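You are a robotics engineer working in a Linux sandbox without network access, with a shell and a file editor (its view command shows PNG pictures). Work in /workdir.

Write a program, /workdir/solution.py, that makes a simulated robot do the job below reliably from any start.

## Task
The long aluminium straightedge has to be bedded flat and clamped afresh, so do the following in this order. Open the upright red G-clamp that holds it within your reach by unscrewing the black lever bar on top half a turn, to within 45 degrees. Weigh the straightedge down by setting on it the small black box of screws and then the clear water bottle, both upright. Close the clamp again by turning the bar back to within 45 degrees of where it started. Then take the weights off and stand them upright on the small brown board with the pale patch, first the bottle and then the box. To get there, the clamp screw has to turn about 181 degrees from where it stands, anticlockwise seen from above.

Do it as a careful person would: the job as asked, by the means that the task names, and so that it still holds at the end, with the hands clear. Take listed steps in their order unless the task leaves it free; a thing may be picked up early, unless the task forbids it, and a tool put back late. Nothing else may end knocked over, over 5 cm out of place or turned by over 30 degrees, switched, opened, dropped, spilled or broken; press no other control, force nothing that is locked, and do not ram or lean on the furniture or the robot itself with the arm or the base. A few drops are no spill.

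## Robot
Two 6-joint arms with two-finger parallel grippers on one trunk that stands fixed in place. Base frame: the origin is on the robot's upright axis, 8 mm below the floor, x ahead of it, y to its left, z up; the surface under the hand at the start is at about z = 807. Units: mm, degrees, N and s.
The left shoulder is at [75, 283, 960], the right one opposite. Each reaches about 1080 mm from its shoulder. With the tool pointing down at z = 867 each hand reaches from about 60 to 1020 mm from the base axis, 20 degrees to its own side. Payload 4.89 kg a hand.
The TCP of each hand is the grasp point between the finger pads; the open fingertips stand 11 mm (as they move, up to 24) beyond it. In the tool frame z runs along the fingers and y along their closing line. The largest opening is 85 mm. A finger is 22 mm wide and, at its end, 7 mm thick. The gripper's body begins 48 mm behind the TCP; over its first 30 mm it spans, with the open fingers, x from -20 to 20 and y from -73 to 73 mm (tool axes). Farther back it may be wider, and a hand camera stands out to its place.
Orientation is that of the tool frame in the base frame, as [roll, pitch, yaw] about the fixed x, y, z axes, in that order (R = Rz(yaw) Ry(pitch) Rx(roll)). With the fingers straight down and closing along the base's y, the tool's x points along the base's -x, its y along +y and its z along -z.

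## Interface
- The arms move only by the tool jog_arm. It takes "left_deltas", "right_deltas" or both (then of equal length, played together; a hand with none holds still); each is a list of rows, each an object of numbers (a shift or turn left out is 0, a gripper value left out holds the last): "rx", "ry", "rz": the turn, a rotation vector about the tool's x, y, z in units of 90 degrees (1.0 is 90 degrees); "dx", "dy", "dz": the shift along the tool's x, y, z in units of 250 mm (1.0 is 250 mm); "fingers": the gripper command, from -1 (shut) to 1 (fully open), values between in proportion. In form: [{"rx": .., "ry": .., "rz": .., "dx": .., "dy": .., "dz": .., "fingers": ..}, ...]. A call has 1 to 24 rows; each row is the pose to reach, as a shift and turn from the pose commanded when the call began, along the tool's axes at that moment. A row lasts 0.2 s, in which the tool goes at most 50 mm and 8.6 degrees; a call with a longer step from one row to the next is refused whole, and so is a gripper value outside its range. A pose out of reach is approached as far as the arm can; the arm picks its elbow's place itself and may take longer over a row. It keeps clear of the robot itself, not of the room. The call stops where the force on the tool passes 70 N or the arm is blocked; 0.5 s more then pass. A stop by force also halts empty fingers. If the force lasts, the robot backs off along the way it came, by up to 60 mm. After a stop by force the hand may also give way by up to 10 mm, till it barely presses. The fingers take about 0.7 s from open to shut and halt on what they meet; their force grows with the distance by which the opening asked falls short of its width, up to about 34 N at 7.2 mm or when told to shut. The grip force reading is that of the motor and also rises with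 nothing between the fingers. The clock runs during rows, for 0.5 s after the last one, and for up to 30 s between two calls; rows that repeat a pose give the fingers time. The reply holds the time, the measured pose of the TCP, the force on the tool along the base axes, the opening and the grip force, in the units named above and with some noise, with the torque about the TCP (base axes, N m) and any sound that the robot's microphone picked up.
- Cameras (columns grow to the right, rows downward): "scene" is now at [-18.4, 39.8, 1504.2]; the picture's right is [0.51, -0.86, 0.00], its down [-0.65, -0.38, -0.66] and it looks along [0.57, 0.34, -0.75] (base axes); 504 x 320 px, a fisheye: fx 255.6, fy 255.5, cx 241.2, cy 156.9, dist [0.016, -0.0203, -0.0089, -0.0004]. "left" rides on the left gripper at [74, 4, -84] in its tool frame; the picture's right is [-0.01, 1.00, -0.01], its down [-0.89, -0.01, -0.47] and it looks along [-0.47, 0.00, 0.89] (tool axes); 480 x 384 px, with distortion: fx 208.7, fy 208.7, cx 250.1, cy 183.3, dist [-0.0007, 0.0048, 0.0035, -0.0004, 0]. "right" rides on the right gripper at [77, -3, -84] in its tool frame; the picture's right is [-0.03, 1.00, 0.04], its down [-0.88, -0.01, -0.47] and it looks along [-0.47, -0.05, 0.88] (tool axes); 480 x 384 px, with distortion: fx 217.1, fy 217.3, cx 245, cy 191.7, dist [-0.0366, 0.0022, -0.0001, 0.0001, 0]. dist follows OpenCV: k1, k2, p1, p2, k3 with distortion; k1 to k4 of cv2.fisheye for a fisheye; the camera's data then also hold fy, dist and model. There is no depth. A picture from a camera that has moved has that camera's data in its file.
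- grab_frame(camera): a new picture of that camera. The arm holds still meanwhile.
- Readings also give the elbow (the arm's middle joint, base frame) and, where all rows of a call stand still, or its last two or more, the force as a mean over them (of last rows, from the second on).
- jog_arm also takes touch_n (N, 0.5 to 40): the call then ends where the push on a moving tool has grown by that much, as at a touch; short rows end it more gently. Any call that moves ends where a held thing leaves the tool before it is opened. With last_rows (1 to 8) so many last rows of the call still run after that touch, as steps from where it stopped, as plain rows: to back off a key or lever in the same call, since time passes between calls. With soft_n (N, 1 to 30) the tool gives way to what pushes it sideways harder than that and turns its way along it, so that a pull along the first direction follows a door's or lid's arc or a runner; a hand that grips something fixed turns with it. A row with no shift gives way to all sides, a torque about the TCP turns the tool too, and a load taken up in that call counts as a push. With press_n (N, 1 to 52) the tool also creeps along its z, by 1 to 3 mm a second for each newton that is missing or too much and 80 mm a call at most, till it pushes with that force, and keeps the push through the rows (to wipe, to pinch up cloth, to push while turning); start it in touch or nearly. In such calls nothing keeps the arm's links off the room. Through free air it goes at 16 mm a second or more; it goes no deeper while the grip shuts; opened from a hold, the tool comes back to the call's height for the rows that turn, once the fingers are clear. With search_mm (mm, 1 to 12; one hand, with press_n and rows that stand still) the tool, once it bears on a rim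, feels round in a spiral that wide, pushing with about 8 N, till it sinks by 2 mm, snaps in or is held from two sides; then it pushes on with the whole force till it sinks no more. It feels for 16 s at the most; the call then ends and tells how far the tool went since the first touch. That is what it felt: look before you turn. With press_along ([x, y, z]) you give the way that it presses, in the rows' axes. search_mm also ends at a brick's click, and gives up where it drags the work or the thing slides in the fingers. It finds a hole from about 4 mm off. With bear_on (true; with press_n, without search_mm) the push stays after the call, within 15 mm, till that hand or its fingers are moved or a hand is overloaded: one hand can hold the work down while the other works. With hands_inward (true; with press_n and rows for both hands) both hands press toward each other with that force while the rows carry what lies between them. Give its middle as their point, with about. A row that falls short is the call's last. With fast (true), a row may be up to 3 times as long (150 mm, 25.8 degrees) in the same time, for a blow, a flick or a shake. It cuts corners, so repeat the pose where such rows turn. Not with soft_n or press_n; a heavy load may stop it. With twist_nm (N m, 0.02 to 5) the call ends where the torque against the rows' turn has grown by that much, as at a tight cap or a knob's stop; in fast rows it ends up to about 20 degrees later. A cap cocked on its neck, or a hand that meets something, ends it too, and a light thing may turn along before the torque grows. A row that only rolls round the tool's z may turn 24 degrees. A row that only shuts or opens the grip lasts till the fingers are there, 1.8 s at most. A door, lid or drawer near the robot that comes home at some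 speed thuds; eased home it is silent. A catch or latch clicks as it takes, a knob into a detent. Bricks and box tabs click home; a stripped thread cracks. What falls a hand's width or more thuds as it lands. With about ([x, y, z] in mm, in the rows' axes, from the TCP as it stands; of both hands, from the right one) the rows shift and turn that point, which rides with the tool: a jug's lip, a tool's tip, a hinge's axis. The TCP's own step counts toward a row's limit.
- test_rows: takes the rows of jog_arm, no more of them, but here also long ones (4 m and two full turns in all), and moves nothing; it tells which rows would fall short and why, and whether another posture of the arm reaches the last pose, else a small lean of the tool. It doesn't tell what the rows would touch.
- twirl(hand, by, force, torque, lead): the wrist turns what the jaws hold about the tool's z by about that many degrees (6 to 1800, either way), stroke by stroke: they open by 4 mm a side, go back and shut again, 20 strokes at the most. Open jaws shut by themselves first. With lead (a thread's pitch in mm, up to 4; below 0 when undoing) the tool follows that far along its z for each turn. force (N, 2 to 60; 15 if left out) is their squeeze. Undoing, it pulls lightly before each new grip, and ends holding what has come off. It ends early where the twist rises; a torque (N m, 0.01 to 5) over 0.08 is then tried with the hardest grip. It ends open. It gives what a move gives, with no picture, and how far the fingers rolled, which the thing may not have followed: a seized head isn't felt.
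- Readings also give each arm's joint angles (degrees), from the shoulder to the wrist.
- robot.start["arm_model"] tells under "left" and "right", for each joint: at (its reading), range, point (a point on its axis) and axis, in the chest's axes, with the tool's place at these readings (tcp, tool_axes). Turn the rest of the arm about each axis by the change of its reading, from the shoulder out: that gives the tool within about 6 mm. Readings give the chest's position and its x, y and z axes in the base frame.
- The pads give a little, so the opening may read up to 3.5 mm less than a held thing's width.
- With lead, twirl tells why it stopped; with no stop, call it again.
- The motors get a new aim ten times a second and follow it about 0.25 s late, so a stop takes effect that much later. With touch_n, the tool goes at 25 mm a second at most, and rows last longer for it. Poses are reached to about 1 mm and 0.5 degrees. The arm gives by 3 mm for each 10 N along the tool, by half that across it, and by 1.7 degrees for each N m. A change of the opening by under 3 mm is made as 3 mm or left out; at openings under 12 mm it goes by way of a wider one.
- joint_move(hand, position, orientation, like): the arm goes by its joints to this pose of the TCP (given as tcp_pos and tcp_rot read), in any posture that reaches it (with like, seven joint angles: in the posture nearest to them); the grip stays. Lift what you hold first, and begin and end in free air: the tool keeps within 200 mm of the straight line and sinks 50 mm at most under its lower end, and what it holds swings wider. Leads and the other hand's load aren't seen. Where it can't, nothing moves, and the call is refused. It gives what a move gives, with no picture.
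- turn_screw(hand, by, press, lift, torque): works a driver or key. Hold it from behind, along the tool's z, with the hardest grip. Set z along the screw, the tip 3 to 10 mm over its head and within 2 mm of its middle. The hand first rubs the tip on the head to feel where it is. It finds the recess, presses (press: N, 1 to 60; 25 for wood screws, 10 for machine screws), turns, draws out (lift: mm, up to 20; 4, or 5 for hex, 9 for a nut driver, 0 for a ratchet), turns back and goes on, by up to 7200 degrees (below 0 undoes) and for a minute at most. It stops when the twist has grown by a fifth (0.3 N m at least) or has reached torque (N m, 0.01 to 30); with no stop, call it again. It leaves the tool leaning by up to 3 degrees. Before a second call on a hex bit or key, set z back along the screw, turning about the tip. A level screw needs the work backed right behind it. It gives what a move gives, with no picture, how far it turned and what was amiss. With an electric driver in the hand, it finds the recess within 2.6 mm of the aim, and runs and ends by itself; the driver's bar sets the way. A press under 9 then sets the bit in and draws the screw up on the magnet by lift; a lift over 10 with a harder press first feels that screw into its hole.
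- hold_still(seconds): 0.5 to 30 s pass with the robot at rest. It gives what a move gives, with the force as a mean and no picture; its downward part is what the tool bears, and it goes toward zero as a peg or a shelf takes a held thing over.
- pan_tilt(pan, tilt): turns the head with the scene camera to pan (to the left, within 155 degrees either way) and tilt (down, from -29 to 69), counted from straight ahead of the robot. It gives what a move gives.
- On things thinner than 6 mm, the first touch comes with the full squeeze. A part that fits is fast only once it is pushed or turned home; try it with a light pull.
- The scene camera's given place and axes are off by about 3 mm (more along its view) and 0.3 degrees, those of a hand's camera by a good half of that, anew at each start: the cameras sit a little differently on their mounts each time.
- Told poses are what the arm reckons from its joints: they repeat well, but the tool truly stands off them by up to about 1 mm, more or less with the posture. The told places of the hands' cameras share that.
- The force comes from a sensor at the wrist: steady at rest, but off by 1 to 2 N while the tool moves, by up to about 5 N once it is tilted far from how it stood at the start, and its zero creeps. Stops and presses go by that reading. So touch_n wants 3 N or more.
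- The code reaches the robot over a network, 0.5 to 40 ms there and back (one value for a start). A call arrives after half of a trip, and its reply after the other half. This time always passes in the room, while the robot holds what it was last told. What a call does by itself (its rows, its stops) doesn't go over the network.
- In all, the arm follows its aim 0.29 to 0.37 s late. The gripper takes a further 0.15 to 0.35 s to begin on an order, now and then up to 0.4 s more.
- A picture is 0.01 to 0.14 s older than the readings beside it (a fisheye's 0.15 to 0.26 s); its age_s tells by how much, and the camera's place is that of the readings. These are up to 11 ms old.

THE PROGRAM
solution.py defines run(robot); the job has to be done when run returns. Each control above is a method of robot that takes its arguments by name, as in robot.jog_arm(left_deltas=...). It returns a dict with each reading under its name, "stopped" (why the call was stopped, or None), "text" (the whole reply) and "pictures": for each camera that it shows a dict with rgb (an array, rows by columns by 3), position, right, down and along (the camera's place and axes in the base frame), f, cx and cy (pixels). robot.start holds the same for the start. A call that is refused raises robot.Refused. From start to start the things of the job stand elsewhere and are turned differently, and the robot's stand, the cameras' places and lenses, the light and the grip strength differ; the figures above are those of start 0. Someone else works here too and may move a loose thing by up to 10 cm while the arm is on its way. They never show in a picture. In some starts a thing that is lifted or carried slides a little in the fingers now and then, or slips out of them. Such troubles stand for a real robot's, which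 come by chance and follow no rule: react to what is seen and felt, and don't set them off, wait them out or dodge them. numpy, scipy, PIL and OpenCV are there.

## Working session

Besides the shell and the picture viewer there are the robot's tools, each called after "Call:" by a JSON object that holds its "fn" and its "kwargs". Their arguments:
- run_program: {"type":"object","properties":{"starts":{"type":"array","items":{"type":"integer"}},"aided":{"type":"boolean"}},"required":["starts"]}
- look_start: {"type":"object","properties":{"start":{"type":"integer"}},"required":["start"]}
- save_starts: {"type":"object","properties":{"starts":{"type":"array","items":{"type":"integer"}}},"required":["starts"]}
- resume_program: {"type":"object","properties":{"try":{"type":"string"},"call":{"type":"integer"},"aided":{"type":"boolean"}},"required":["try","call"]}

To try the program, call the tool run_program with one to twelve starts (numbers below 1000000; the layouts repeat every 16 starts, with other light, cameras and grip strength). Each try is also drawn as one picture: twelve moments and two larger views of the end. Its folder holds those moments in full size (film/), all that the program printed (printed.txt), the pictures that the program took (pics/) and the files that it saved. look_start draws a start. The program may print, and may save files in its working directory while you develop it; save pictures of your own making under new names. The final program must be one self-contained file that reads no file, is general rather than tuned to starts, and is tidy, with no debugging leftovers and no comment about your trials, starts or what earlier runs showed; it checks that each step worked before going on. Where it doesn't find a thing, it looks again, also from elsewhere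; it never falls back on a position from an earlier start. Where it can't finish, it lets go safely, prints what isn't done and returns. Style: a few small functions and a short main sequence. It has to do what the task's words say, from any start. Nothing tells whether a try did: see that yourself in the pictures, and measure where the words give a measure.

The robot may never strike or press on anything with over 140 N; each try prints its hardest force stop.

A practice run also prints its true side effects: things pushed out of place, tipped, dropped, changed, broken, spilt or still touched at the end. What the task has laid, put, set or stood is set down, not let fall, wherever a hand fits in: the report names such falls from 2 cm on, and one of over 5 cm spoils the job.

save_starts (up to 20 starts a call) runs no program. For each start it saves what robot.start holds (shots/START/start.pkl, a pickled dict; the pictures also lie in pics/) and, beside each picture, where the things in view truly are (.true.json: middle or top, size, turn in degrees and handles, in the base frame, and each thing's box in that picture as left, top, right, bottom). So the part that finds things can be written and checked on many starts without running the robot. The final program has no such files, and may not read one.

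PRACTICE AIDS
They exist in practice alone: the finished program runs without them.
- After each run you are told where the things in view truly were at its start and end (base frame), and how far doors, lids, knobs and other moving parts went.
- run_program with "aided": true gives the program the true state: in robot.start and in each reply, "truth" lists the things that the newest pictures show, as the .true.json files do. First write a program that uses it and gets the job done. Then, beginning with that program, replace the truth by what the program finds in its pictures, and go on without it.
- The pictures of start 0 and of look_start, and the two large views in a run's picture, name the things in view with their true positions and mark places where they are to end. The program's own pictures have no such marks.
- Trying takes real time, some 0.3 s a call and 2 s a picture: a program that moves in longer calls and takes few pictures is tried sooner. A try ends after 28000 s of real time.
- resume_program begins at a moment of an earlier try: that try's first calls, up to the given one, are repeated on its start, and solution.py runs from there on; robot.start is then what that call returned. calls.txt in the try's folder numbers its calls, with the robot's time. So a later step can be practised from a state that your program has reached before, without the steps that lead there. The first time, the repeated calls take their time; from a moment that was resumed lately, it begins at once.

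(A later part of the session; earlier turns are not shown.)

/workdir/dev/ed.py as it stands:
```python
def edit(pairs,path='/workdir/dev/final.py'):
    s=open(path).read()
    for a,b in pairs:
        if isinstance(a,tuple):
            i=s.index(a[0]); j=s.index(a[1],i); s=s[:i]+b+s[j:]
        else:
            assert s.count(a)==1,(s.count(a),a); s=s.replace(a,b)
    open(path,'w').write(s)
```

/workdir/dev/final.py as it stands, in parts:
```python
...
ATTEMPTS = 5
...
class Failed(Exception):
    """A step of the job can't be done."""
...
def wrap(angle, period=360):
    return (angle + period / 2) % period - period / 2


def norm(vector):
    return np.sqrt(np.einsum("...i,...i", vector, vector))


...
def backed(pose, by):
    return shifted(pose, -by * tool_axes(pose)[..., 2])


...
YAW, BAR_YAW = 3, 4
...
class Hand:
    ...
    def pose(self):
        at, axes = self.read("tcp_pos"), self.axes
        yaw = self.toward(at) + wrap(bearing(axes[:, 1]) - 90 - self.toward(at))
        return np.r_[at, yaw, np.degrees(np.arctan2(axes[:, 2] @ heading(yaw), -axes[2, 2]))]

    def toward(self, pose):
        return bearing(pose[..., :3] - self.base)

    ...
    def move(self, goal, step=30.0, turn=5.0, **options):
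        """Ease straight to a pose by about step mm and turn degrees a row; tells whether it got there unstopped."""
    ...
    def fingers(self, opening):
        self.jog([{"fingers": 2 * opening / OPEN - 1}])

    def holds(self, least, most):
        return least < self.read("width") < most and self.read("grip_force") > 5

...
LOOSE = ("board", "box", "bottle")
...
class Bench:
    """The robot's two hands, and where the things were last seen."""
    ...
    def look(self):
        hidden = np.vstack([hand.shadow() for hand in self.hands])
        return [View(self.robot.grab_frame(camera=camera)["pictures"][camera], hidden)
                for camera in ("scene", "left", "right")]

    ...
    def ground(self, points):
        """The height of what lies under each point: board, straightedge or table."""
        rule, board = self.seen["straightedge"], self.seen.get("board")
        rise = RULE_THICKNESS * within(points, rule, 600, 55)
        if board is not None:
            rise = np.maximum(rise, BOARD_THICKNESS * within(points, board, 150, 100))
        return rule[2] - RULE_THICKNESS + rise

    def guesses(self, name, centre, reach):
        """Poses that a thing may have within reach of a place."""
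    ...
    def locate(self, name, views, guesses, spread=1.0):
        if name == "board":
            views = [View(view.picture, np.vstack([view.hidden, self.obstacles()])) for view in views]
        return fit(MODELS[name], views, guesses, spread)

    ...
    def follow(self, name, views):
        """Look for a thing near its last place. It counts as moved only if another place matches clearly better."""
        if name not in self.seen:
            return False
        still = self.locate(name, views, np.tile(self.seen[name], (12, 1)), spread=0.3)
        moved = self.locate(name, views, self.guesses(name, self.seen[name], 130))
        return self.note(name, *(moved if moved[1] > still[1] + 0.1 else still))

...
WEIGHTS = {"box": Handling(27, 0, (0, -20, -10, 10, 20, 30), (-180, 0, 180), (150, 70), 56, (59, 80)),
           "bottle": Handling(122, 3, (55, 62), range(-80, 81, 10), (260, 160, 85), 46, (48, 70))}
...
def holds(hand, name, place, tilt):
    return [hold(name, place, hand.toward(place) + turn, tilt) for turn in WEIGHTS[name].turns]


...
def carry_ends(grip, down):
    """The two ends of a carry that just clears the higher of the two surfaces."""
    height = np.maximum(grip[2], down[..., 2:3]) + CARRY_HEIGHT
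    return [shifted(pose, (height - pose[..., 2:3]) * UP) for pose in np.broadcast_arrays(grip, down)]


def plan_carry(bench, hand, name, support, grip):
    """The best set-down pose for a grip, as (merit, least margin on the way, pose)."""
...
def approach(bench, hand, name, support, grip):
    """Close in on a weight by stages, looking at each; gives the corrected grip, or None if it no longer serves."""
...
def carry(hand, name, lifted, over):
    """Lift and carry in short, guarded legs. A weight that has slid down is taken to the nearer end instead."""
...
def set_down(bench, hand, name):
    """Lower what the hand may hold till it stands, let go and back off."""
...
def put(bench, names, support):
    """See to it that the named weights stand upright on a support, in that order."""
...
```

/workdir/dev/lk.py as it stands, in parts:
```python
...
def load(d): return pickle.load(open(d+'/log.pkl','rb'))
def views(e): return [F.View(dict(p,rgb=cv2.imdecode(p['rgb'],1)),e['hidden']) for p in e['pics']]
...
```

```bash
cd /workdir; cat > dev/t14.py <<'E'
import sys,glob; sys.path.insert(0,'/workdir/dev')
import numpy as np,cv2,final as F,lk
from multiprocessing import Pool
np.set_printoptions(suppress=True,precision=2,linewidth=200)
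def one(d):
    out=[];L=lk.load(d)
    for k,e in enumerate(L):
        names=['box','bottle'] if 'find' in e['stage'] else [e['stage'].split('.')[-1]] if 'glance' in e['stage'] else []
        if not names: continue
        b=F.Bench.__new__(F.Bench); b.seen=dict(L[max(k,1)]['seen']); V=lk.views(e)
        for n in names:
            t=e['true'][n]
            p0,m0=b.locate(n,V,np.tile(t,(12,1)),0.3)
            g=b.guesses(n,F.MIDDLE,700) if k==0 or k==len(L)-1 else b.guesses(n,t,130); g=g[F.norm(g[:,:2]-t[:2])>75]
            p1,m1=b.locate(n,V,g)
            out.append((n,'find' if 'find' in e['stage'] else 'glance',d[-3:],k,m0,F.norm((p0-t)[:2]),abs(F.wrap(p0[3]-t[3],180)),m1,F.norm((p1-t)[:2])))
    return out
if __name__=='__main__':
    with Pool(2) as p: R=sum(p.map(one,sorted(glob.glob(sys.argv[1]))),[])
    for n in('box','bottle'):
        for st in('find','glance'):
            r=[x for x in R if x[0]==n and x[1]==st]
            print(n,st,len(r))
            print('  low  ',['%s:%d %.2f e%.0f'%(x[2],x[3],x[4],x[5]) for x in sorted(r,key=lambda x:x[4])[:8]])
            print('  err  ',['%s:%d %.2f e%.0f/%.0f'%(x[2],x[3],x[4],x[5],x[6]) for x in sorted(r,key=lambda x:-x[5])[:8]])
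            print('  decoy',['%s:%d %.2f/%.2f e%.0f'%(x[2],x[3],x[7],x[4],x[8]) for x in sorted([x for x in r if x[8]>20],key=lambda x:-x[7])[:8]])
E
time OMP_NUM_THREADS=1 python dev/t14.py 'runs/010_start10*'
```

```text
box find 58
  low   ['104:29 0.31 e4', '100:0 0.38 e3', '100:6 0.38 e3', '101:0 0.40 e11', '108:15 0.40 e2', '108:22 0.40 e3', '105:29 0.40 e6', '101:6 0.41 e9']
  err   ['101:0 0.40 e11/1', '108:0 0.44 e10/2', '108:6 0.43 e10/1', '101:6 0.41 e9/0', '108:31 0.41 e8/1', '104:0 0.48 e6/2', '104:5 0.48 e6/1', '103:32 0.49 e6/0']
  decoy ['101:6 0.31/0.41 e96', '101:0 0.29/0.40 e83', '108:31 0.27/0.41 e88', '107:0 0.26/0.58 e802', '108:10 0.25/0.43 e89', '107:29 0.25/0.48 e535', '100:0 0.25/0.38 e324', '100:31 0.24/0.48 e630']
box glance 32
  low   ['100:7 0.39 e3', '101:27 0.43 e2', '105:26 0.47 e3', '100:28 0.48 e5', '108:8 0.48 e4', '103:29 0.49 e5', '103:8 0.49 e4', '100:8 0.50 e1']
  err   ['100:28 0.48 e5/0', '103:29 0.49 e5/0', '107:7 0.53 e5/0', '100:29 0.51 e5/1', '103:30 0.61 e4/0', '108:28 0.57 e4/1', '103:8 0.49 e4/0', '108:29 0.62 e4/0']
  decoy ['106:7 0.33/0.57 e37', '103:9 0.32/0.57 e53', '108:29 0.30/0.62 e80', '104:27 0.29/0.62 e65', '101:8 0.28/0.67 e82', '101:28 0.28/0.60 e63', '107:27 0.28/0.53 e68', '101:7 0.27/0.60 e85']
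bottle find 58
  low   ['105:20 0.45 e0', '100:22 0.45 e3', '100:15 0.46 e3', '105:14 0.46 e1', '105:31 0.46 e3', '100:10 0.52 e4', '100:27 0.52 e3', '100:0 0.52 e4']
  err   ['105:30 0.58 e11/0', '104:0 0.62 e10/0', '104:5 0.62 e10/0', '104:9 0.62 e10/0', '103:28 0.61 e8/0', '108:10 0.56 e7/0', '108:6 0.56 e7/0', '108:0 0.56 e6/0']
  decoy ['108:27 0.29/0.62 e32', '106:21 0.23/0.61 e70', '106:15 0.22/0.61 e73', '105:31 0.21/0.46 e1239', '105:0 0.20/0.57 e515', '103:16 0.20/0.56 e73', '103:28 0.18/0.61 e171', '105:30 0.17/0.58 e70']
bottle glance 48
  low   ['105:22 0.33 e4', '108:24 0.37 e6', '100:25 0.37 e5', '100:13 0.38 e1', '107:22 0.38 e4', '105:23 0.39 e5', '105:21 0.41 e3', '103:13 0.43 e2']
  err   ['108:11 0.59 e12/0', '108:12 0.58 e11/0', '104:10 0.54 e9/0', '106:12 0.59 e8/0', '108:23 0.46 e7/0', '108:24 0.37 e6/0', '108:25 0.46 e6/0', '104:11 0.52 e5/0']
  decoy ['101:11 0.47/0.61 e28', '108:11 0.40/0.59 e46', '107:10 0.38/0.49 e35', '107:11 0.38/0.56 e45', '104:11 0.37/0.52 e42', '101:12 0.37/0.59 e36', '105:10 0.35/0.52 e30', '104:10 0.33/0.54 e46']
real	0m40.579s
user	1m19.402s
sys	0m0.156s
```

```bash
cd /workdir; cat > /tmp/e.py <<'E'
import sys; sys.path.insert(0,'/workdir/dev')
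from ed import edit
edit([
('(16, 16, 2, 36), 0.35,','(16, 16, 2, 36), 0.29,'),
('(12, 12, 4, 0), 0.3,','(12, 12, 4, 0), 0.28,'),
(('def plan_grip(','def approach('),'''def plan_grip(bench, name, support):
    """The hand and grip that leave the most room for the whole transfer, the nearer hand if it can."""
    place, tilts = bench.seen[name], WEIGHTS[name].tilts
    hands = sorted(bench.hands, key=lambda hand: hand.inward * (place[1] + bench.seen[support][1]))
    for least, hand in product((0, TIGHT), hands):
        options = []
        for grip in (grip for tilt in tilts for grip in holds(hand, name, place, tilt)):
            merit, room, _ = plan_carry(bench, hand, name, support, grip)
            if room > least:
                options.append((merit - 0.3 * abs(grip[4] - tilts[0]) - 0.05 * abs(grip[YAW] - hand.toward(place)), grip))
        if options:
            return hand, max(options, key=lambda option: option[0])[1]
    raise Failed(f"neither hand has room to move the {name}")


'''),
('[1] < -10:','[1] < TIGHT:'),
('CARRY_HEIGHT = 26\n','CARRY_HEIGHT = 26\nTIGHT = -10  # the least margin that will do, as the balls are larger than what they stand for\n'),
('from typing import NamedTuple','from itertools import product\nfrom typing import NamedTuple'),
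('''    bench.seen[name] = np.r_[hand.pose[:2], bench.ground(hand.pose), hand.pose[YAW]]
''','''    bench.note_held(name, hand)
'''),
('''    def search(self''','''    def note_held(self, name, hand):
        self.seen[name] = np.r_[hand.pose[:2], self.ground(hand.pose), hand.pose[YAW]]

    def search(self'''),
(('def transfer(','def put('),'''def deliver(bench, hand, name, support, grip):
    """Carry a held weight over its support, and on if that has been moved; where there is no room, take it back."""
    at = grip
    for _ in range(ATTEMPTS):
        aimed_at = bench.seen[support]
        _, room, down = plan_carry(bench, hand, name, support, at)
        if not carry(hand, name, *carry_ends(at, grip if room < TIGHT else down)) or room < TIGHT:
            return
        at = down
        bench.note_held(name, hand)
        if support not in LOOSE or not bench.follow(support, bench.look()) or norm((bench.seen[support] - aimed_at)[:2]) < 15:
            return


def transfer(bench, name, support):
    """One try at moving a weight onto a support."""
    hand, grip = plan_grip(bench, name, support)
    grip = approach(bench, hand, name, support, grip)
    if grip is None:
        return
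    try:
        if hand.move(backed(grip, 70)) and hand.move(grip, step=5, touch_n=5):
            hand.fingers(WEIGHTS[name].squeeze)
            if hand.holds(*WEIGHTS[name].widths):
                deliver(bench, hand, name, support, grip)
    finally:
        set_down(bench, hand, name)


'''),
])
E
python /tmp/e.py; cat dev/final.py dev/harness.py > solution.py; python -c "import solution"
```

```text
(no output)
```

Call:
{"fn": "run_program", "kwargs": {"starts": [104,105,109,110,111,112,113,114,115,118,119,120], "aided": true}}

```text
start 104: the program ran to its end; ended at 382 s after 253 calls; force stops 0; side effects: none; picture: runs/011_start104/film.png
truly, at the start (base frame, mm): clamp screw middle [556.0, 79.0, 956.0], turned to 3655.5 degrees (shut 0.0, open 16650.0); box of wood screws middle [755.0, -21.0, 816.0], turned 10.0 degrees; aluminium straightedge middle [828.0, 88.0, 793.0], turned -88.0 degrees; water bottle middle [916.0, -135.0, 897.0], turned -9.0 degrees; laminated test board middle [659.0, 362.0, 799.0], turned 168.0 degrees; router switch middle [517.0, -197.0, 860.0], turned to -12.0 degrees (shut -12.0, open 12.0); base clamp knob middle [593.0, -214.0, 874.0], turned to -0.0 degrees (shut 0.0, open 180.0); depth wheel middle [560.0, -253.0, 870.0], turned to -0.0 degrees (shut -160.0, open 91.0); trim router middle [545.0, -224.0, 827.0], turned 57.0 degrees; spindle lock middle [568.0, -186.0, 822.0], slid to 0.0 (shut 0.0, open 12.0); router base middle [599.0, -250.0, 830.0], slid to -0.0 (shut -14.0, open 8.0); collet nut middle [622.0, -265.0, 831.0], turned to 240.0 degrees (shut 0.0, open 240.0); near g-clamp middle [527.0, 114.0, 855.0], turned -50.0 degrees
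truly, at the end (base frame, mm): clamp screw middle [552.0, 76.0, 956.0], turned to 3654.8 degrees (shut 0.0, open 16650.0); box of wood screws middle [605.0, 376.0, 834.0], turned -132.0 degrees; aluminium straightedge middle [828.0, 88.0, 793.0], turned -88.0 degrees; water bottle middle [736.0, 346.0, 915.0], turned -11.0 degrees; laminated test board middle [659.0, 362.0, 799.0], turned 168.0 degrees; lid middle [736.0, 346.0, 1018.0], turned -11.0 degrees; depth wheel middle [560.0, -253.0, 870.0], turned to -0.0 degrees (shut -160.0, open 91.0); base clamp knob middle [593.0, -214.0, 874.0], turned to -0.0 degrees (shut 0.0, open 180.0); router switch middle [517.0, -197.0, 860.0], turned to -12.0 degrees (shut -12.0, open 12.0); router base middle [599.0, -250.0, 830.0], slid to -0.0 (shut -14.0, open 8.0); router spindle middle [616.0, -261.0, 830.0], turned to 0.0 degrees (shut 0.0, open 360.0); collet nut middle [622.0, -265.0, 831.0], turned to 240.0 degrees (shut 0.0, open 240.0)
truly, parts that move: clamp screw turns from 0 (shut) to 16650 (open) degrees: 3655.5 at the start, 3654.8 to 3836 on the way, 3654.8 at the end; router switch turns from -12 (shut) to 12 (open) degrees: -12 at the start, -12 to -12 on the way, -12 at the end; base clamp knob turns from 0 (shut) to 180 (open) degrees: -0 at the start, -0 to -0 on the way, -0 at the end; depth wheel turns from -160 (shut) to 91 (open) degrees: -0 at the start, -0 to -0 on the way, -0 at the end; spindle lock slides from 0 (shut) to 12 (open) mm: 0 at the start, 0 to 0 on the way, 0 at the end; router base slides from -14 (shut) to 8 (open) mm: -0 at the start, -0 to -0 on the way, -0 at the end; collet nut turns from 0 (shut) to 240 (open) degrees: 240 at the start, 240 to 240 on the way, 240 at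 the end; router spindle turns from 0 (shut) to 360 (open) degrees: 0 at the start, 0 to 0 on the way, 0 at the end

start 105: the program ran to its end; ended at 354 s after 229 calls; force stops 0; side effects: none; picture: runs/011_start105/film.png
truly, at the start (base frame, mm): clamp screw middle [519.0, 42.0, 960.0], turned to 3655.5 degrees (shut 0.0, open 16650.0); box of wood screws middle [756.0, -112.0, 821.0], turned -100.0 degrees; aluminium straightedge middle [791.0, 29.0, 797.0], turned -92.0 degrees; water bottle middle [899.0, -210.0, 901.0], turned -26.0 degrees; laminated test board middle [666.0, 389.0, 804.0], turned 37.0 degrees; router switch middle [458.0, -230.0, 864.0], turned to -12.0 degrees (shut -12.0, open 12.0); base clamp knob middle [532.0, -253.0, 878.0], turned to -0.0 degrees (shut 0.0, open 180.0); depth wheel middle [497.0, -289.0, 874.0], turned to -0.0 degrees (shut -160.0, open 91.0); spindle lock middle [510.0, -223.0, 826.0], slid to 0.0 (shut 0.0, open 12.0); trim router middle [484.0, -259.0, 831.0], turned 52.0 degrees; router base middle [535.0, -290.0, 834.0], slid to -0.0 (shut -14.0, open 8.0); near g-clamp middle [492.0, 79.0, 860.0], turned -54.0 degrees; collet nut middle [557.0, -306.0, 835.0], turned to 240.0 degrees (shut 0.0, open 240.0)
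truly, at the end (base frame, mm): clamp screw middle [514.0, 39.0, 960.0], turned to 3655.4 degrees (shut 0.0, open 16650.0); box of wood screws middle [618.0, 353.0, 839.0], turned 112.0 degrees; aluminium straightedge middle [791.0, 29.0, 797.0], turned -92.0 degrees; water bottle middle [728.0, 440.0, 919.0], turned -7.0 degrees; laminated test board middle [666.0, 389.0, 804.0], turned 37.0 degrees; lid middle [728.0, 440.0, 1023.0], turned -7.0 degrees; depth wheel middle [497.0, -289.0, 874.0], turned to -0.0 degrees (shut -160.0, open 91.0); base clamp knob middle [532.0, -253.0, 878.0], turned to -0.0 degrees (shut 0.0, open 180.0); router switch middle [458.0, -230.0, 864.0], turned to -12.0 degrees (shut -12.0, open 12.0); collet nut middle [557.0, -306.0, 835.0], turned to 240.0 degrees (shut 0.0, open 240.0); router spindle middle [551.0, -302.0, 835.0], turned to 0.0 degrees (shut 0.0, open 360.0); router base middle [535.0, -290.0, 834.0], slid to -0.0 (shut -14.0, open 8.0); trim router middle [484.0, -259.0, 831.0], turned 52.0 degrees; spindle lock middle [510.0, -223.0, 826.0], slid to 0.0 (shut 0.0, open 12.0)
truly, parts that move: clamp screw turns from 0 (shut) to 16650 (open) degrees: 3655.5 at the start, 3655.3 to 3833.7 on the way, 3655.4 at the end; router switch turns from -12 (shut) to 12 (open) degrees: -12 at the start, -12 to -12 on the way, -12 at the end; base clamp knob turns from 0 (shut) to 180 (open) degrees: -0 at the start, -0 to -0 on the way, -0 at the end; depth wheel turns from -160 (shut) to 91 (open) degrees: -0 at the start, -0 to -0 on the way, -0 at the end; spindle lock slides from 0 (shut) to 12 (open) mm: 0 at the start, 0 to 0 on the way, 0 at the end; router base slides from -14 (shut) to 8 (open) mm: -0 at the start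, -0 to -0 on the way, -0 at the end; collet nut turns from 0 (shut) to 240 (open) degrees: 240 at the start, 240 to 240 on the way, 240 at the end; router spindle turns from 0 (shut) to 360 (open) degrees: 0 at the start, 0 to 0 on the way, 0 at the end

start 109: the program ran to its end; ended at 366 s after 238 calls; force stops 0; side effects: none; picture: runs/011_start109/film.png
truly, at the start (base frame, mm): clamp screw middle [534.0, -23.0, 967.0], turned to 3655.5 degrees (shut 0.0, open 16650.0); box of wood screws middle [710.0, -336.0, 828.0], turned -177.0 degrees; aluminium straightedge middle [805.0, -55.0, 805.0], turned -96.0 degrees; water bottle middle [919.0, -278.0, 908.0], turned 33.0 degrees; laminated test board middle [671.0, 285.0, 811.0], turned -1.0 degrees; near g-clamp middle [510.0, 16.0, 867.0], turned -58.0 degrees; router switch middle [455.0, -290.0, 871.0], turned to -12.0 degrees (shut -12.0, open 12.0); base clamp knob middle [527.0, -318.0, 885.0], turned to -0.0 degrees (shut 0.0, open 180.0); depth wheel middle [489.0, -352.0, 881.0], turned to -0.0 degrees (shut -160.0, open 91.0); trim router middle [478.0, -321.0, 838.0], turned 48.0 degrees; clamp pad middle [534.0, -23.0, 814.0], slid to 40.6 (shut 0.0, open 185.0); router base middle [528.0, -355.0, 841.0], slid to -0.0 (shut -14.0, open 8.0)
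truly, at the end (base frame, mm): clamp screw middle [530.0, -25.0, 967.0], turned to 3655.5 degrees (shut 0.0, open 16650.0); box of wood screws middle [613.0, 285.0, 846.0], turned 179.0 degrees; aluminium straightedge middle [805.0, -55.0, 805.0], turned -96.0 degrees; water bottle middle [749.0, 286.0, 926.0], turned 39.0 degrees; laminated test board middle [671.0, 285.0, 811.0], turned -1.0 degrees; depth wheel middle [489.0, -352.0, 881.0], turned to -0.0 degrees (shut -160.0, open 91.0); base clamp knob middle [527.0, -318.0, 885.0], turned to -0.0 degrees (shut 0.0, open 180.0); lid middle [749.0, 286.0, 1030.0], turned 39.0 degrees; router switch middle [455.0, -290.0, 871.0], turned to -12.0 degrees (shut -12.0, open 12.0); router base middle [528.0, -355.0, 841.0], slid to -0.0 (shut -14.0, open 8.0); router spindle middle [542.0, -368.0, 842.0], turned to 0.0 degrees (shut 0.0, open 360.0); collet nut middle [548.0, -373.0, 842.0], turned to 240.0 degrees (shut 0.0, open 240.0); trim router middle [478.0, -321.0, 838.0], turned 48.0 degrees
truly, parts that move: clamp screw turns from 0 (shut) to 16650 (open) degrees: 3655.5 at the start, 3655.4 to 3834 on the way, 3655.5 at the end; router switch turns from -12 (shut) to 12 (open) degrees: -12 at the start, -12 to -12 on the way, -12 at the end; base clamp knob turns from 0 (shut) to 180 (open) degrees: -0 at the start, -0 to -0 on the way, -0 at the end; depth wheel turns from -160 (shut) to 91 (open) degrees: -0 at the start, -0 to -0 on the way, -0 at the end; clamp pad slides from 0 (shut) to 185 (open) mm: 40.6 at the start, 40.6 to 75 on the way, 40.6 at the end; router base slides from -14 (shut) to 8 (open) mm: -0 at the start, -0 to -0 on the way, -0 at the end; collet nut turns from 0 (shut) to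 240 (open) degrees: 240 at the start, 240 to 240 on the way, 240 at the end; router spindle turns from 0 (shut) to 360 (open) degrees: 0 at the start, 0 to 0 on the way, 0 at the end

start 110: the program ran to its end; ended at 259 s after 212 calls; force stops 0; side effects: none; picture: runs/011_start110/film.png
truly, at the start (base frame, mm): clamp screw middle [545.0, 12.0, 960.0], turned to 3655.5 degrees (shut 0.0, open 16650.0); box of wood screws middle [797.0, -180.0, 821.0], turned -105.0 degrees; aluminium straightedge middle [818.0, 19.0, 798.0], turned -88.0 degrees; water bottle middle [954.0, -160.0, 901.0], turned -50.0 degrees; laminated test board middle [648.0, 382.0, 804.0], turned -177.0 degrees; near g-clamp middle [516.0, 46.0, 860.0], turned -50.0 degrees
truly, at the end (base frame, mm): clamp screw middle [536.0, 17.0, 961.0], turned to 3837.3 degrees (shut 0.0, open 16650.0); box of wood screws middle [797.0, -180.0, 821.0], turned -105.0 degrees; aluminium straightedge middle [818.0, 19.0, 798.0], turned -88.0 degrees; water bottle middle [954.0, -160.0, 901.0], turned -50.0 degrees; laminated test board middle [648.0, 382.0, 804.0], turned -177.0 degrees; depth wheel middle [548.0, -320.0, 874.0], turned to -0.0 degrees (shut -160.0, open 91.0); base clamp knob middle [580.0, -282.0, 878.0], turned to -0.0 degrees (shut 0.0, open 180.0); router switch middle [505.0, -265.0, 864.0], turned to -12.0 degrees (shut -12.0, open 12.0); router base middle [587.0, -318.0, 834.0], slid to -0.0 (shut -14.0, open 8.0); trim router middle [533.0, -292.0, 831.0], turned 57.0 degrees; collet nut middle [609.0, -333.0, 835.0], turned to 240.0 degrees (shut 0.0, open 240.0); spindle lock middle [556.0, -254.0, 826.0], slid to 0.0 (shut 0.0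, open 12.0)
truly, parts that move: clamp screw turns from 0 (shut) to 16650 (open) degrees: 3655.5 at the start, 3655.5 to 3837.3 on the way, 3837.3 at the end; depth wheel turns from -160 (shut) to 91 (open) degrees: -0 at the start, -0 to -0 on the way, -0 at the end; base clamp knob turns from 0 (shut) to 180 (open) degrees: -0 at the start, -0 to -0 on the way, -0 at the end; router switch turns from -12 (shut) to 12 (open) degrees: -12 at the start, -12 to -12 on the way, -12 at the end; router base slides from -14 (shut) to 8 (open) mm: -0 at the start, -0 to -0 on the way, -0 at the end; spindle lock slides from 0 (shut) to 12 (open) mm: 0 at the start, 0 to 0 on the way, 0 at the end; collet nut turns from 0 (shut) to 240 (open) degrees: 240 at the start, 240 to 240 on the way, 240 at the end; clamp pad slides from 0 (shut) to 185 (open) mm: 40.6 at the start, 40.6 to 42.6 on the way, 42.6 at the end
Stopped: the box won't stay on the straightedge. Not done: set the box and the bottle on the straightedge; close the clamp; stand the bottle and the box on the board.

start 111: the program ran to its end; ended at 347 s after 232 calls; force stops 0; side effects: none; picture: runs/011_start111/film.png
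truly, at the start (base frame, mm): clamp screw middle [551.0, 55.0, 957.0], turned to 3655.5 degrees (shut 0.0, open 16650.0); box of wood screws middle [694.0, -49.0, 817.0], turned -33.0 degrees; aluminium straightedge middle [823.0, 74.0, 794.0], turned -86.0 degrees; water bottle middle [954.0, -154.0, 898.0], turned -19.0 degrees; laminated test board middle [716.0, 300.0, 800.0], turned -6.0 degrees; base clamp knob middle [599.0, -236.0, 875.0], turned to -0.0 degrees (shut 0.0, open 180.0); router switch middle [523.0, -222.0, 861.0], turned to -12.0 degrees (shut -12.0, open 12.0); depth wheel middle [568.0, -276.0, 871.0], turned to -0.0 degrees (shut -160.0, open 91.0); trim router middle [552.0, -248.0, 828.0], turned 59.0 degrees; near g-clamp middle [521.0, 89.0, 856.0], turned -48.0 degrees; spindle lock middle [573.0, -209.0, 823.0], slid to 0.0 (shut 0.0, open 12.0); router base middle [607.0, -272.0, 831.0], slid to -0.0 (shut -14.0, open 8.0); collet nut middle [630.0, -286.0, 832.0], turned to 240.0 degrees (shut 0.0, open 240.0); clamp pad middle [551.0, 55.0, 803.0], slid to 40.6 (shut 0.0, open 185.0)
truly, at the end (base frame, mm): clamp screw middle [548.0, 52.0, 957.0], turned to 3657.6 degrees (shut 0.0, open 16650.0); box of wood screws middle [659.0, 307.0, 835.0], turned -111.0 degrees; aluminium straightedge middle [824.0, 74.0, 794.0], turned -86.0 degrees; water bottle middle [795.0, 291.0, 916.0], turned 9.0 degrees; laminated test board middle [716.0, 300.0, 800.0], turned -6.0 degrees; depth wheel middle [568.0, -276.0, 871.0], turned to -0.0 degrees (shut -160.0, open 91.0); lid middle [795.0, 291.0, 1019.0], turned 9.0 degrees; base clamp knob middle [599.0, -236.0, 875.0], turned to -0.0 degrees (shut 0.0, open 180.0); router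 switch middle [523.0, -222.0, 861.0], turned to -12.0 degrees (shut -12.0, open 12.0); router base middle [607.0, -272.0, 831.0], slid to -0.0 (shut -14.0, open 8.0); trim router middle [552.0, -248.0, 828.0], turned 59.0 degrees; router spindle middle [623.0, -282.0, 832.0], turned to 0.0 degrees (shut 0.0, open 360.0); collet nut middle [630.0, -286.0, 832.0], turned to 240.0 degrees (shut 0.0, open 240.0)
truly, parts that move: clamp screw turns from 0 (shut) to 16650 (open) degrees: 3655.5 at the start, 3655.5 to 3837.6 on the way, 3657.6 at the end; base clamp knob turns from 0 (shut) to 180 (open) degrees: -0 at the start, -0 to -0 on the way, -0 at the end; router switch turns from -12 (shut) to 12 (open) degrees: -12 at the start, -12 to -12 on the way, -12 at the end; depth wheel turns from -160 (shut) to 91 (open) degrees: -0 at the start, -0 to -0 on the way, -0 at the end; spindle lock slides from 0 (shut) to 12 (open) mm: 0 at the start, 0 to 0 on the way, 0 at the end; router base slides from -14 (shut) to 8 (open) mm: -0 at the start, -0 to -0 on the way, -0 at the end; collet nut turns from 0 (shut) to 240 (open) degrees: 240 at the start, 240 to 240 on the way, 240 at the end; clamp pad slides from 0 (shut) to 185 (open) mm: 40.6 at the start, 40.6 to 42.6 on the way, 40.7 at the end

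start 112: the program ran to its end; ended at 368 s after 238 calls; force stops 0; side effects: none; picture: runs/011_start112/film.png
truly, at the start (base frame, mm): clamp screw middle [498.0, 59.0, 973.0], turned to 3655.5 degrees (shut 0.0, open 16650.0); box of wood screws middle [745.0, -203.0, 833.0], turned -93.0 degrees; aluminium straightedge middle [770.0, 77.0, 810.0], turned -86.0 degrees; water bottle middle [973.0, -160.0, 914.0], turned -41.0 degrees; laminated test board middle [573.0, 391.0, 816.0], turned 179.0 degrees; router switch middle [468.0, -218.0, 877.0], turned to -12.0 degrees (shut -12.0, open 12.0); base clamp knob middle [544.0, -233.0, 891.0], turned to -0.0 degrees (shut 0.0, open 180.0); near g-clamp middle [467.0, 93.0, 873.0], turned -48.0 degrees; depth wheel middle [513.0, -273.0, 887.0], turned to -0.0 degrees (shut -160.0, open 91.0)
truly, at the end (base frame, mm): clamp screw middle [494.0, 55.0, 973.0], turned to 3656.6 degrees (shut 0.0, open 16650.0); box of wood screws middle [512.0, 390.0, 851.0], turned 59.0 degrees; aluminium straightedge middle [770.0, 77.0, 810.0], turned -86.0 degrees; water bottle middle [649.0, 390.0, 932.0], turned -15.0 degrees; laminated test board middle [573.0, 391.0, 816.0], turned 179.0 degrees; lid middle [649.0, 390.0, 1035.0], turned -15.0 degrees; depth wheel middle [513.0, -273.0, 887.0], turned to -0.0 degrees (shut -160.0, open 91.0); base clamp knob middle [544.0, -233.0, 891.0], turned to -0.0 degrees (shut 0.0, open 180.0); router switch middle [468.0, -218.0, 877.0], turned to -12.0 degrees (shut -12.0, open 12.0); collet nut middle [575.0, -283.0, 848.0], turned to 240.0 degrees (shut 0.0, open 240.0); router base middle [552.0, -269.0, 847.0], slid to -0.0 (shut -14.0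, open 8.0); trim router middle [497.0, -244.0, 844.0], turned 59.0 degrees; spindle lock middle [519.0, -205.0, 839.0], slid to 0.0 (shut 0.0, open 12.0); short masking tape strip middle [598.0, -480.0, 808.0], its own corners [[577.0, -508.0, 809.0], [596.0, -456.0, 808.0], [620.0, -443.0, 811.0], [598.0, -514.0, 809.0]], 100% lying open
truly, parts that move: clamp screw turns from 0 (shut) to 16650 (open) degrees: 3655.5 at the start, 3655.5 to 3836.2 on the way, 3656.6 at the end; router switch turns from -12 (shut) to 12 (open) degrees: -12 at the start, -12 to -12 on the way, -12 at the end; base clamp knob turns from 0 (shut) to 180 (open) degrees: -0 at the start, -0 to -0 on the way, -0 at the end; depth wheel turns from -160 (shut) to 91 (open) degrees: -0 at the start, -0 to -0 on the way, -0 at the end; router base slides from -14 (shut) to 8 (open) mm: -0 at the start, -0 to -0 on the way, -0 at the end; spindle lock slides from 0 (shut) to 12 (open) mm: 0 at the start, 0 to 0 on the way, 0 at the end; collet nut turns from 0 (shut) to 240 (open) degrees: 240 at the start, 240 to 240 on the way, 240 at the end; clamp pad slides from 0 (shut) to 185 (open) mm: 40.6 at the start, 40.6 to 75 on the way, 40.6 at the end

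start 113: the program ran to its end; ended at 365 s after 241 calls; force stops 0; side effects: none; picture: runs/011_start113/film.png
truly, at the start (base frame, mm): clamp screw middle [544.0, 100.0, 961.0], turned to 3655.5 degrees (shut 0.0, open 16650.0); box of wood screws middle [785.0, -134.0, 822.0], turned -93.0 degrees; aluminium straightedge middle [816.0, 118.0, 799.0], turned -86.0 degrees; water bottle middle [1046.0, -43.0, 902.0], turned 50.0 degrees; laminated test board middle [606.0, 382.0, 805.0], turned 86.0 degrees; router switch middle [516.0, -178.0, 865.0], turned to -12.0 degrees (shut -12.0, open 12.0); base clamp knob middle [591.0, -192.0, 879.0], turned to -0.0 degrees (shut 0.0, open 180.0); depth wheel middle [561.0, -232.0, 875.0], turned to -0.0 degrees (shut -160.0, open 91.0); trim router middle [544.0, -204.0, 832.0], turned 59.0 degrees; spindle lock middle [566.0, -165.0, 827.0], slid to 0.0 (shut 0.0, open 12.0); router base middle [599.0, -228.0, 835.0], slid to -0.0 (shut -14.0, open 8.0); collet nut middle [622.0, -242.0, 836.0], turned to 240.0 degrees (shut 0.0, open 240.0); near g-clamp middle [513.0, 133.0, 861.0], turned -48.0 degrees
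truly, at the end (base frame, mm): clamp screw middle [540.0, 96.0, 961.0], turned to 3655.5 degrees (shut 0.0, open 16650.0); box of wood screws middle [602.0, 321.0, 840.0], turned 131.0 degrees; aluminium straightedge middle [816.0, 118.0, 799.0], turned -86.0 degrees; water bottle middle [611.0, 462.0, 920.0], turned 66.0 degrees; laminated test board middle [606.0, 382.0, 805.0], turned 86.0 degrees; lid middle [611.0, 462.0, 1024.0], turned 66.0 degrees; depth wheel middle [561.0, -232.0, 875.0], turned to -0.0 degrees (shut -160.0, open 91.0); base clamp knob middle [591.0, -192.0, 879.0], turned to -0.0 degrees (shut 0.0, open 180.0); router switch middle [516.0, -178.0, 865.0], turned to -12.0 degrees (shut -12.0, open 12.0); router base middle [599.0, -228.0, 835.0], slid to -0.0 (shut -14.0, open 8.0)
truly, parts that move: clamp screw turns from 0 (shut) to 16650 (open) degrees: 3655.5 at the start, 3655.5 to 3836.8 on the way, 3655.5 at the end; router switch turns from -12 (shut) to 12 (open) degrees: -12 at the start, -12 to -12 on the way, -12 at the end; base clamp knob turns from 0 (shut) to 180 (open) degrees: -0 at the start, -0 to -0 on the way, -0 at the end; depth wheel turns from -160 (shut) to 91 (open) degrees: -0 at the start, -0 to -0 on the way, -0 at the end; spindle lock slides from 0 (shut) to 12 (open) mm: 0 at the start, 0 to 0 on the way, 0 at the end; router base slides from -14 (shut) to 8 (open) mm: -0 at the start, -0 to -0 on the way, -0 at the end; collet nut turns from 0 (shut) to 240 (open) degrees: 240 at the start, 240 to 240 on the way, 240 at the end; clamp pad slides from 0 (shut) to 185 (open) mm: 40.6 at the start, 40.6 to 75 on the way, 40.6 at the end

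start 114: the program ran to its end; ended at 360 s after 234 calls; force stops 0; side effects: none; picture: runs/011_start114/film.png
truly, at the start (base frame, mm): clamp screw middle [549.0, -1.0, 968.0], turned to 3655.5 degrees (shut 0.0, open 16650.0); box of wood screws middle [801.0, -275.0, 828.0], turned 95.0 degrees; aluminium straightedge middle [822.0, 2.0, 805.0], turned -89.0 degrees; water bottle middle [948.0, -295.0, 909.0], turned -93.0 degrees; laminated test board middle [674.0, 392.0, 811.0], turned 53.0 degrees; near g-clamp middle [521.0, 34.0, 868.0], turned -51.0 degrees; router switch middle [505.0, -276.0, 872.0], turned to -12.0 degrees (shut -12.0, open 12.0); base clamp knob middle [580.0, -295.0, 886.0], turned to -0.0 degrees (shut 0.0, open 180.0); depth wheel middle [547.0, -333.0, 882.0], turned to -0.0 degrees (shut -160.0, open 91.0); trim router middle [532.0, -304.0, 839.0], turned 56.0 degrees; spindle lock middle [556.0, -266.0, 834.0], slid to 0.0 (shut 0.0, open 12.0)
truly, at the end (base frame, mm): clamp screw middle [545.0, -4.0, 968.0], turned to 3651.6 degrees (shut 0.0, open 16650.0); box of wood screws middle [639.0, 344.0, 846.0], turned -50.0 degrees; aluminium straightedge middle [822.0, 2.0, 805.0], turned -89.0 degrees; water bottle middle [721.0, 455.0, 927.0], turned -67.0 degrees; laminated test board middle [674.0, 392.0, 811.0], turned 53.0 degrees; lid middle [721.0, 455.0, 1030.0], turned -67.0 degrees; depth wheel middle [547.0, -333.0, 882.0], turned to -0.0 degrees (shut -160.0, open 91.0); base clamp knob middle [580.0, -295.0, 886.0], turned to -0.0 degrees (shut 0.0, open 180.0); router switch middle [505.0, -276.0, 872.0], turned to -12.0 degrees (shut -12.0, open 12.0); router base middle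 [586.0, -331.0, 842.0], slid to -0.0 (shut -14.0, open 8.0); trim router middle [532.0, -304.0, 839.0], turned 56.0 degrees; collet nut middle [608.0, -346.0, 843.0], turned to 240.0 degrees (shut 0.0, open 240.0); spindle lock middle [556.0, -266.0, 834.0], slid to 0.0 (shut 0.0, open 12.0)
truly, parts that move: clamp screw turns from 0 (shut) to 16650 (open) degrees: 3655.5 at the start, 3651.6 to 3833.2 on the way, 3651.6 at the end; router switch turns from -12 (shut) to 12 (open) degrees: -12 at the start, -12 to -12 on the way, -12 at the end; base clamp knob turns from 0 (shut) to 180 (open) degrees: -0 at the start, -0 to -0 on the way, -0 at the end; depth wheel turns from -160 (shut) to 91 (open) degrees: -0 at the start, -0 to -0 on the way, -0 at the end; spindle lock slides from 0 (shut) to 12 (open) mm: 0 at the start, 0 to 0 on the way, 0 at the end; router base slides from -14 (shut) to 8 (open) mm: -0 at the start, -0 to -0 on the way, -0 at the end; collet nut turns from 0 (shut) to 240 (open) degrees: 240 at the start, 240 to 240 on the way, 240 at the end; clamp pad slides from 0 (shut) to 185 (open) mm: 40.6 at the start, 40.6 to 75 on the way, 40.6 at the end

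start 115: the program ran to its end; ended at 358 s after 235 calls; force stops 0; side effects: none; picture: runs/011_start115/film.png
truly, at the start (base frame, mm): clamp screw middle [523.0, 113.0, 963.0], turned to 3655.5 degrees (shut 0.0, open 16650.0); box of wood screws middle [797.0, -142.0, 824.0], turned -84.0 degrees; aluminium straightedge middle [795.0, 135.0, 801.0], turned -85.0 degrees; water bottle middle [919.0, 22.0, 904.0], turned -98.0 degrees; laminated test board middle [624.0, 411.0, 807.0], turned 99.0 degrees; router switch middle [497.0, -165.0, 868.0], turned to -12.0 degrees (shut -12.0, open 12.0); near g-clamp middle [492.0, 146.0, 863.0], turned -47.0 degrees; base clamp knob middle [573.0, -178.0, 882.0], turned to -0.0 degrees (shut 0.0, open 180.0)
truly, at the end (base frame, mm): clamp screw middle [522.0, 109.0, 963.0], turned to 3655.2 degrees (shut 0.0, open 16650.0); box of wood screws middle [634.0, 351.0, 842.0], turned 55.0 degrees; aluminium straightedge middle [795.0, 134.0, 801.0], turned -85.0 degrees; water bottle middle [608.0, 490.0, 922.0], turned -107.0 degrees; laminated test board middle [624.0, 411.0, 807.0], turned 99.0 degrees; lid middle [608.0, 490.0, 1026.0], turned -107.0 degrees; depth wheel middle [543.0, -218.0, 877.0], turned to -0.0 degrees (shut -160.0, open 91.0); base clamp knob middle [573.0, -178.0, 882.0], turned to -0.0 degrees (shut 0.0, open 180.0); router switch middle [497.0, -165.0, 868.0], turned to -12.0 degrees (shut -12.0, open 12.0); near g-clamp middle [498.0, 147.0, 863.0], turned -58.0 degrees; router spindle middle [598.0, -224.0, 838.0], turned to 0.0 degrees (shut 0.0, open 360.0); collet nut middle [605.0, -227.0, 839.0], turned to 240.0 degrees (shut 0.0, open 240.0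); router base middle [582.0, -214.0, 837.0], slid to -0.0 (shut -14.0, open 8.0)
truly, parts that move: clamp screw turns from 0 (shut) to 16650 (open) degrees: 3655.5 at the start, 3655.1 to 3832.6 on the way, 3655.2 at the end; router switch turns from -12 (shut) to 12 (open) degrees: -12 at the start, -12 to -12 on the way, -12 at the end; base clamp knob turns from 0 (shut) to 180 (open) degrees: -0 at the start, -0 to -0 on the way, -0 at the end; depth wheel turns from -160 (shut) to 91 (open) degrees: -0 at the start, -0 to -0 on the way, -0 at the end; router base slides from -14 (shut) to 8 (open) mm: -0 at the start, -0 to -0 on the way, -0 at the end; collet nut turns from 0 (shut) to 240 (open) degrees: 240 at the start, 240 to 240 on the way, 240 at the end; clamp pad slides from 0 (shut) to 185 (open) mm: 40.6 at the start, 40.6 to 75 on the way, 40.6 at the end; spindle lock slides from 0 (shut) to 12 (open) mm: 0 at the start, 0 to 0 on the way, 0 at the end

start 118: the program ran to its end; ended at 357 s after 233 calls; force stops 0; side effects: none; picture: runs/011_start118/film.png
truly, at the start (base frame, mm): clamp screw middle [532.0, -4.0, 975.0], turned to 3655.5 degrees (shut 0.0, open 16650.0); box of wood screws middle [743.0, -259.0, 836.0], turned 104.0 degrees; aluminium straightedge middle [804.0, -3.0, 813.0], turned -89.0 degrees; water bottle middle [909.0, -240.0, 916.0], turned 34.0 degrees; laminated test board middle [931.0, 202.0, 819.0], turned -11.0 degrees; near g-clamp middle [504.0, 32.0, 875.0], turned -51.0 degrees; router switch middle [485.0, -279.0, 880.0], turned to -12.0 degrees (shut -12.0, open 12.0)
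truly, at the end (base frame, mm): clamp screw middle [527.0, -7.0, 975.0], turned to 3655.9 degrees (shut 0.0, open 16650.0); box of wood screws middle [873.0, 212.0, 854.0], turned -72.0 degrees; aluminium straightedge middle [804.0, -4.0, 813.0], turned -89.0 degrees; water bottle middle [1009.0, 185.0, 934.0], turned 62.0 degrees; laminated test board middle [931.0, 202.0, 819.0], turned -11.0 degrees; depth wheel middle [526.0, -336.0, 889.0], turned to -0.0 degrees (shut -160.0, open 91.0); base clamp knob middle [559.0, -298.0, 894.0], turned to -0.0 degrees (shut 0.0, open 180.0); router switch middle [485.0, -279.0, 880.0], turned to -12.0 degrees (shut -12.0, open 12.0); router base middle [565.0, -334.0, 849.0], slid to -0.0 (shut -14.0, open 8.0); collet nut middle [587.0, -350.0, 851.0], turned to 240.0 degrees (shut 0.0, open 240.0); trim router middle [512.0, -306.0, 847.0], turned 55.0 degrees; v-groove router bit middle [582.0, -421.0, 813.0], turned -117.0 degrees
truly, parts that move: clamp screw turns from 0 (shut) to 16650 (open) degrees: 3655.5 at the start, 3655.5 to 3836.8 on the way, 3655.9 at the end; router switch turns from -12 (shut) to 12 (open) degrees: -12 at the start, -12 to -12 on the way, -12 at the end; depth wheel turns from -160 (shut) to 91 (open) degrees: -0 at the start, -0 to -0 on the way, -0 at the end; base clamp knob turns from 0 (shut) to 180 (open) degrees: -0 at the start, -0 to -0 on the way, -0 at the end; router base slides from -14 (shut) to 8 (open) mm: -0 at the start, -0 to -0 on the way, -0 at the end; spindle lock slides from 0 (shut) to 12 (open) mm: 0 at the start, 0 to 0 on the way, 0 at the end; collet nut turns from 0 (shut) to 240 (open) degrees: 240 at the start, 240 to 240 on the way, 240 at the end; clamp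 pad slides from 0 (shut) to 185 (open) mm: 40.6 at the start, 40.6 to 42.6 on the way, 40.6 at the end

start 119: the program ran to its end; ended at 348 s after 228 calls; force stops 0; side effects: none; picture: runs/011_start119/film.png
truly, at the start (base frame, mm): clamp screw middle [546.0, 73.0, 962.0], turned to 3655.5 degrees (shut 0.0, open 16650.0); box of wood screws middle [716.0, -125.0, 823.0], turned 101.0 degrees; aluminium straightedge middle [817.0, 101.0, 799.0], turned -84.0 degrees; water bottle middle [884.0, -46.0, 903.0], turned -8.0 degrees; laminated test board middle [908.0, 347.0, 806.0], turned -162.0 degrees; router switch middle [527.0, -206.0, 866.0], turned to -12.0 degrees (shut -12.0, open 12.0); near g-clamp middle [515.0, 105.0, 862.0], turned -46.0 degrees; base clamp knob middle [603.0, -217.0, 880.0], turned to -0.0 degrees (shut 0.0, open 180.0); depth wheel middle [574.0, -258.0, 876.0], turned to -0.0 degrees (shut -160.0, open 91.0)
truly, at the end (base frame, mm): clamp screw middle [543.0, 69.0, 962.0], turned to 3654.2 degrees (shut 0.0, open 16650.0); box of wood screws middle [855.0, 326.0, 841.0], turned 19.0 degrees; aluminium straightedge middle [817.0, 100.0, 799.0], turned -84.0 degrees; water bottle middle [990.0, 370.0, 921.0], turned -16.0 degrees; laminated test board middle [908.0, 347.0, 806.0], turned -162.0 degrees; depth wheel middle [574.0, -258.0, 876.0], turned to -0.0 degrees (shut -160.0, open 91.0); router switch middle [527.0, -206.0, 866.0], turned to -12.0 degrees (shut -12.0, open 12.0); base clamp knob middle [603.0, -217.0, 880.0], turned to -0.0 degrees (shut 0.0, open 180.0); router base middle [612.0, -253.0, 836.0], slid to -0.0 (shut -14.0, open 8.0); trim router middle [557.0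, -230.0, 833.0], turned 61.0 degrees; collet nut middle [636.0, -266.0, 837.0], turned to 240.0 degrees (shut 0.0, open 240.0)
truly, parts that move: clamp screw turns from 0 (shut) to 16650 (open) degrees: 3655.5 at the start, 3654.1 to 3837.4 on the way, 3654.2 at the end; router switch turns from -12 (shut) to 12 (open) degrees: -12 at the start, -12 to -12 on the way, -12 at the end; base clamp knob turns from 0 (shut) to 180 (open) degrees: -0 at the start, -0 to -0 on the way, -0 at the end; depth wheel turns from -160 (shut) to 91 (open) degrees: -0 at the start, -0 to -0 on the way, -0 at the end; router base slides from -14 (shut) to 8 (open) mm: -0 at the start, -0 to -0 on the way, -0 at the end; collet nut turns from 0 (shut) to 240 (open) degrees: 240 at the start, 240 to 240 on the way, 240 at the end; clamp pad slides from 0 (shut) to 185 (open) mm: 40.6 at the start, 40.6 to 75 on the way, 40.6 at the end; spindle lock slides from 0 (shut) to 12 (open) mm: 0 at the start, 0 to 0 on the way, 0 at the end

start 120: the program ran to its end; ended at 382 s after 253 calls; force stops 0; side effects: none; picture: runs/011_start120/film.png
truly, at the start (base frame, mm): clamp screw middle [556.0, 79.0, 956.0], turned to 3655.5 degrees (shut 0.0, open 16650.0); box of wood screws middle [755.0, -21.0, 816.0], turned 10.0 degrees; aluminium straightedge middle [828.0, 88.0, 793.0], turned -88.0 degrees; water bottle middle [916.0, -135.0, 897.0], turned -9.0 degrees; laminated test board middle [659.0, 362.0, 799.0], turned 168.0 degrees; near g-clamp middle [527.0, 114.0, 855.0], turned -50.0 degrees; clamp pad middle [556.0, 79.0, 802.0], slid to 40.6 (shut 0.0, open 185.0)
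truly, at the end (base frame, mm): clamp screw middle [552.0, 76.0, 956.0], turned to 3653.5 degrees (shut 0.0, open 16650.0); box of wood screws middle [593.0, 374.0, 834.0], turned 63.0 degrees; aluminium straightedge middle [828.0, 88.0, 793.0], turned -88.0 degrees; water bottle middle [740.0, 345.0, 915.0], turned 7.0 degrees; laminated test board middle [659.0, 362.0, 799.0], turned 168.0 degrees; lid middle [740.0, 345.0, 1018.0], turned 7.0 degrees; depth wheel middle [560.0, -253.0, 870.0], turned to -0.0 degrees (shut -160.0, open 91.0); base clamp knob middle [593.0, -214.0, 874.0], turned to -0.0 degrees (shut 0.0, open 180.0); router switch middle [517.0, -197.0, 860.0], turned to -12.0 degrees (shut -12.0, open 12.0); router base middle [599.0, -250.0, 830.0], slid to -0.0 (shut -14.0, open 8.0); collet nut middle [622.0, -265.0, 831.0], turned to 240.0 degrees (shut 0.0, open 240.0)
truly, parts that move: clamp screw turns from 0 (shut) to 16650 (open) degrees: 3655.5 at the start, 3653.3 to 3834.3 on the way, 3653.5 at the end; clamp pad slides from 0 (shut) to 185 (open) mm: 40.6 at the start, 40.6 to 42.6 on the way, 40.6 at the end; depth wheel turns from -160 (shut) to 91 (open) degrees: -0 at the start, -0 to -0 on the way, -0 at the end; base clamp knob turns from 0 (shut) to 180 (open) degrees: -0 at the start, -0 to -0 on the way, -0 at the end; router switch turns from -12 (shut) to 12 (open) degrees: -12 at the start, -12 to -12 on the way, -12 at the end; router base slides from -14 (shut) to 8 (open) mm: -0 at the start, -0 to -0 on the way, -0 at the end; collet nut turns from 0 (shut) to 240 (open) degrees: 240 at the start, 240 to 240 on the way, 240 at the end; spindle lock slides from 0 (shut) to 12 (open) mm: 0 at the start, 0 to 0 on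 the way, 0 at the end
```

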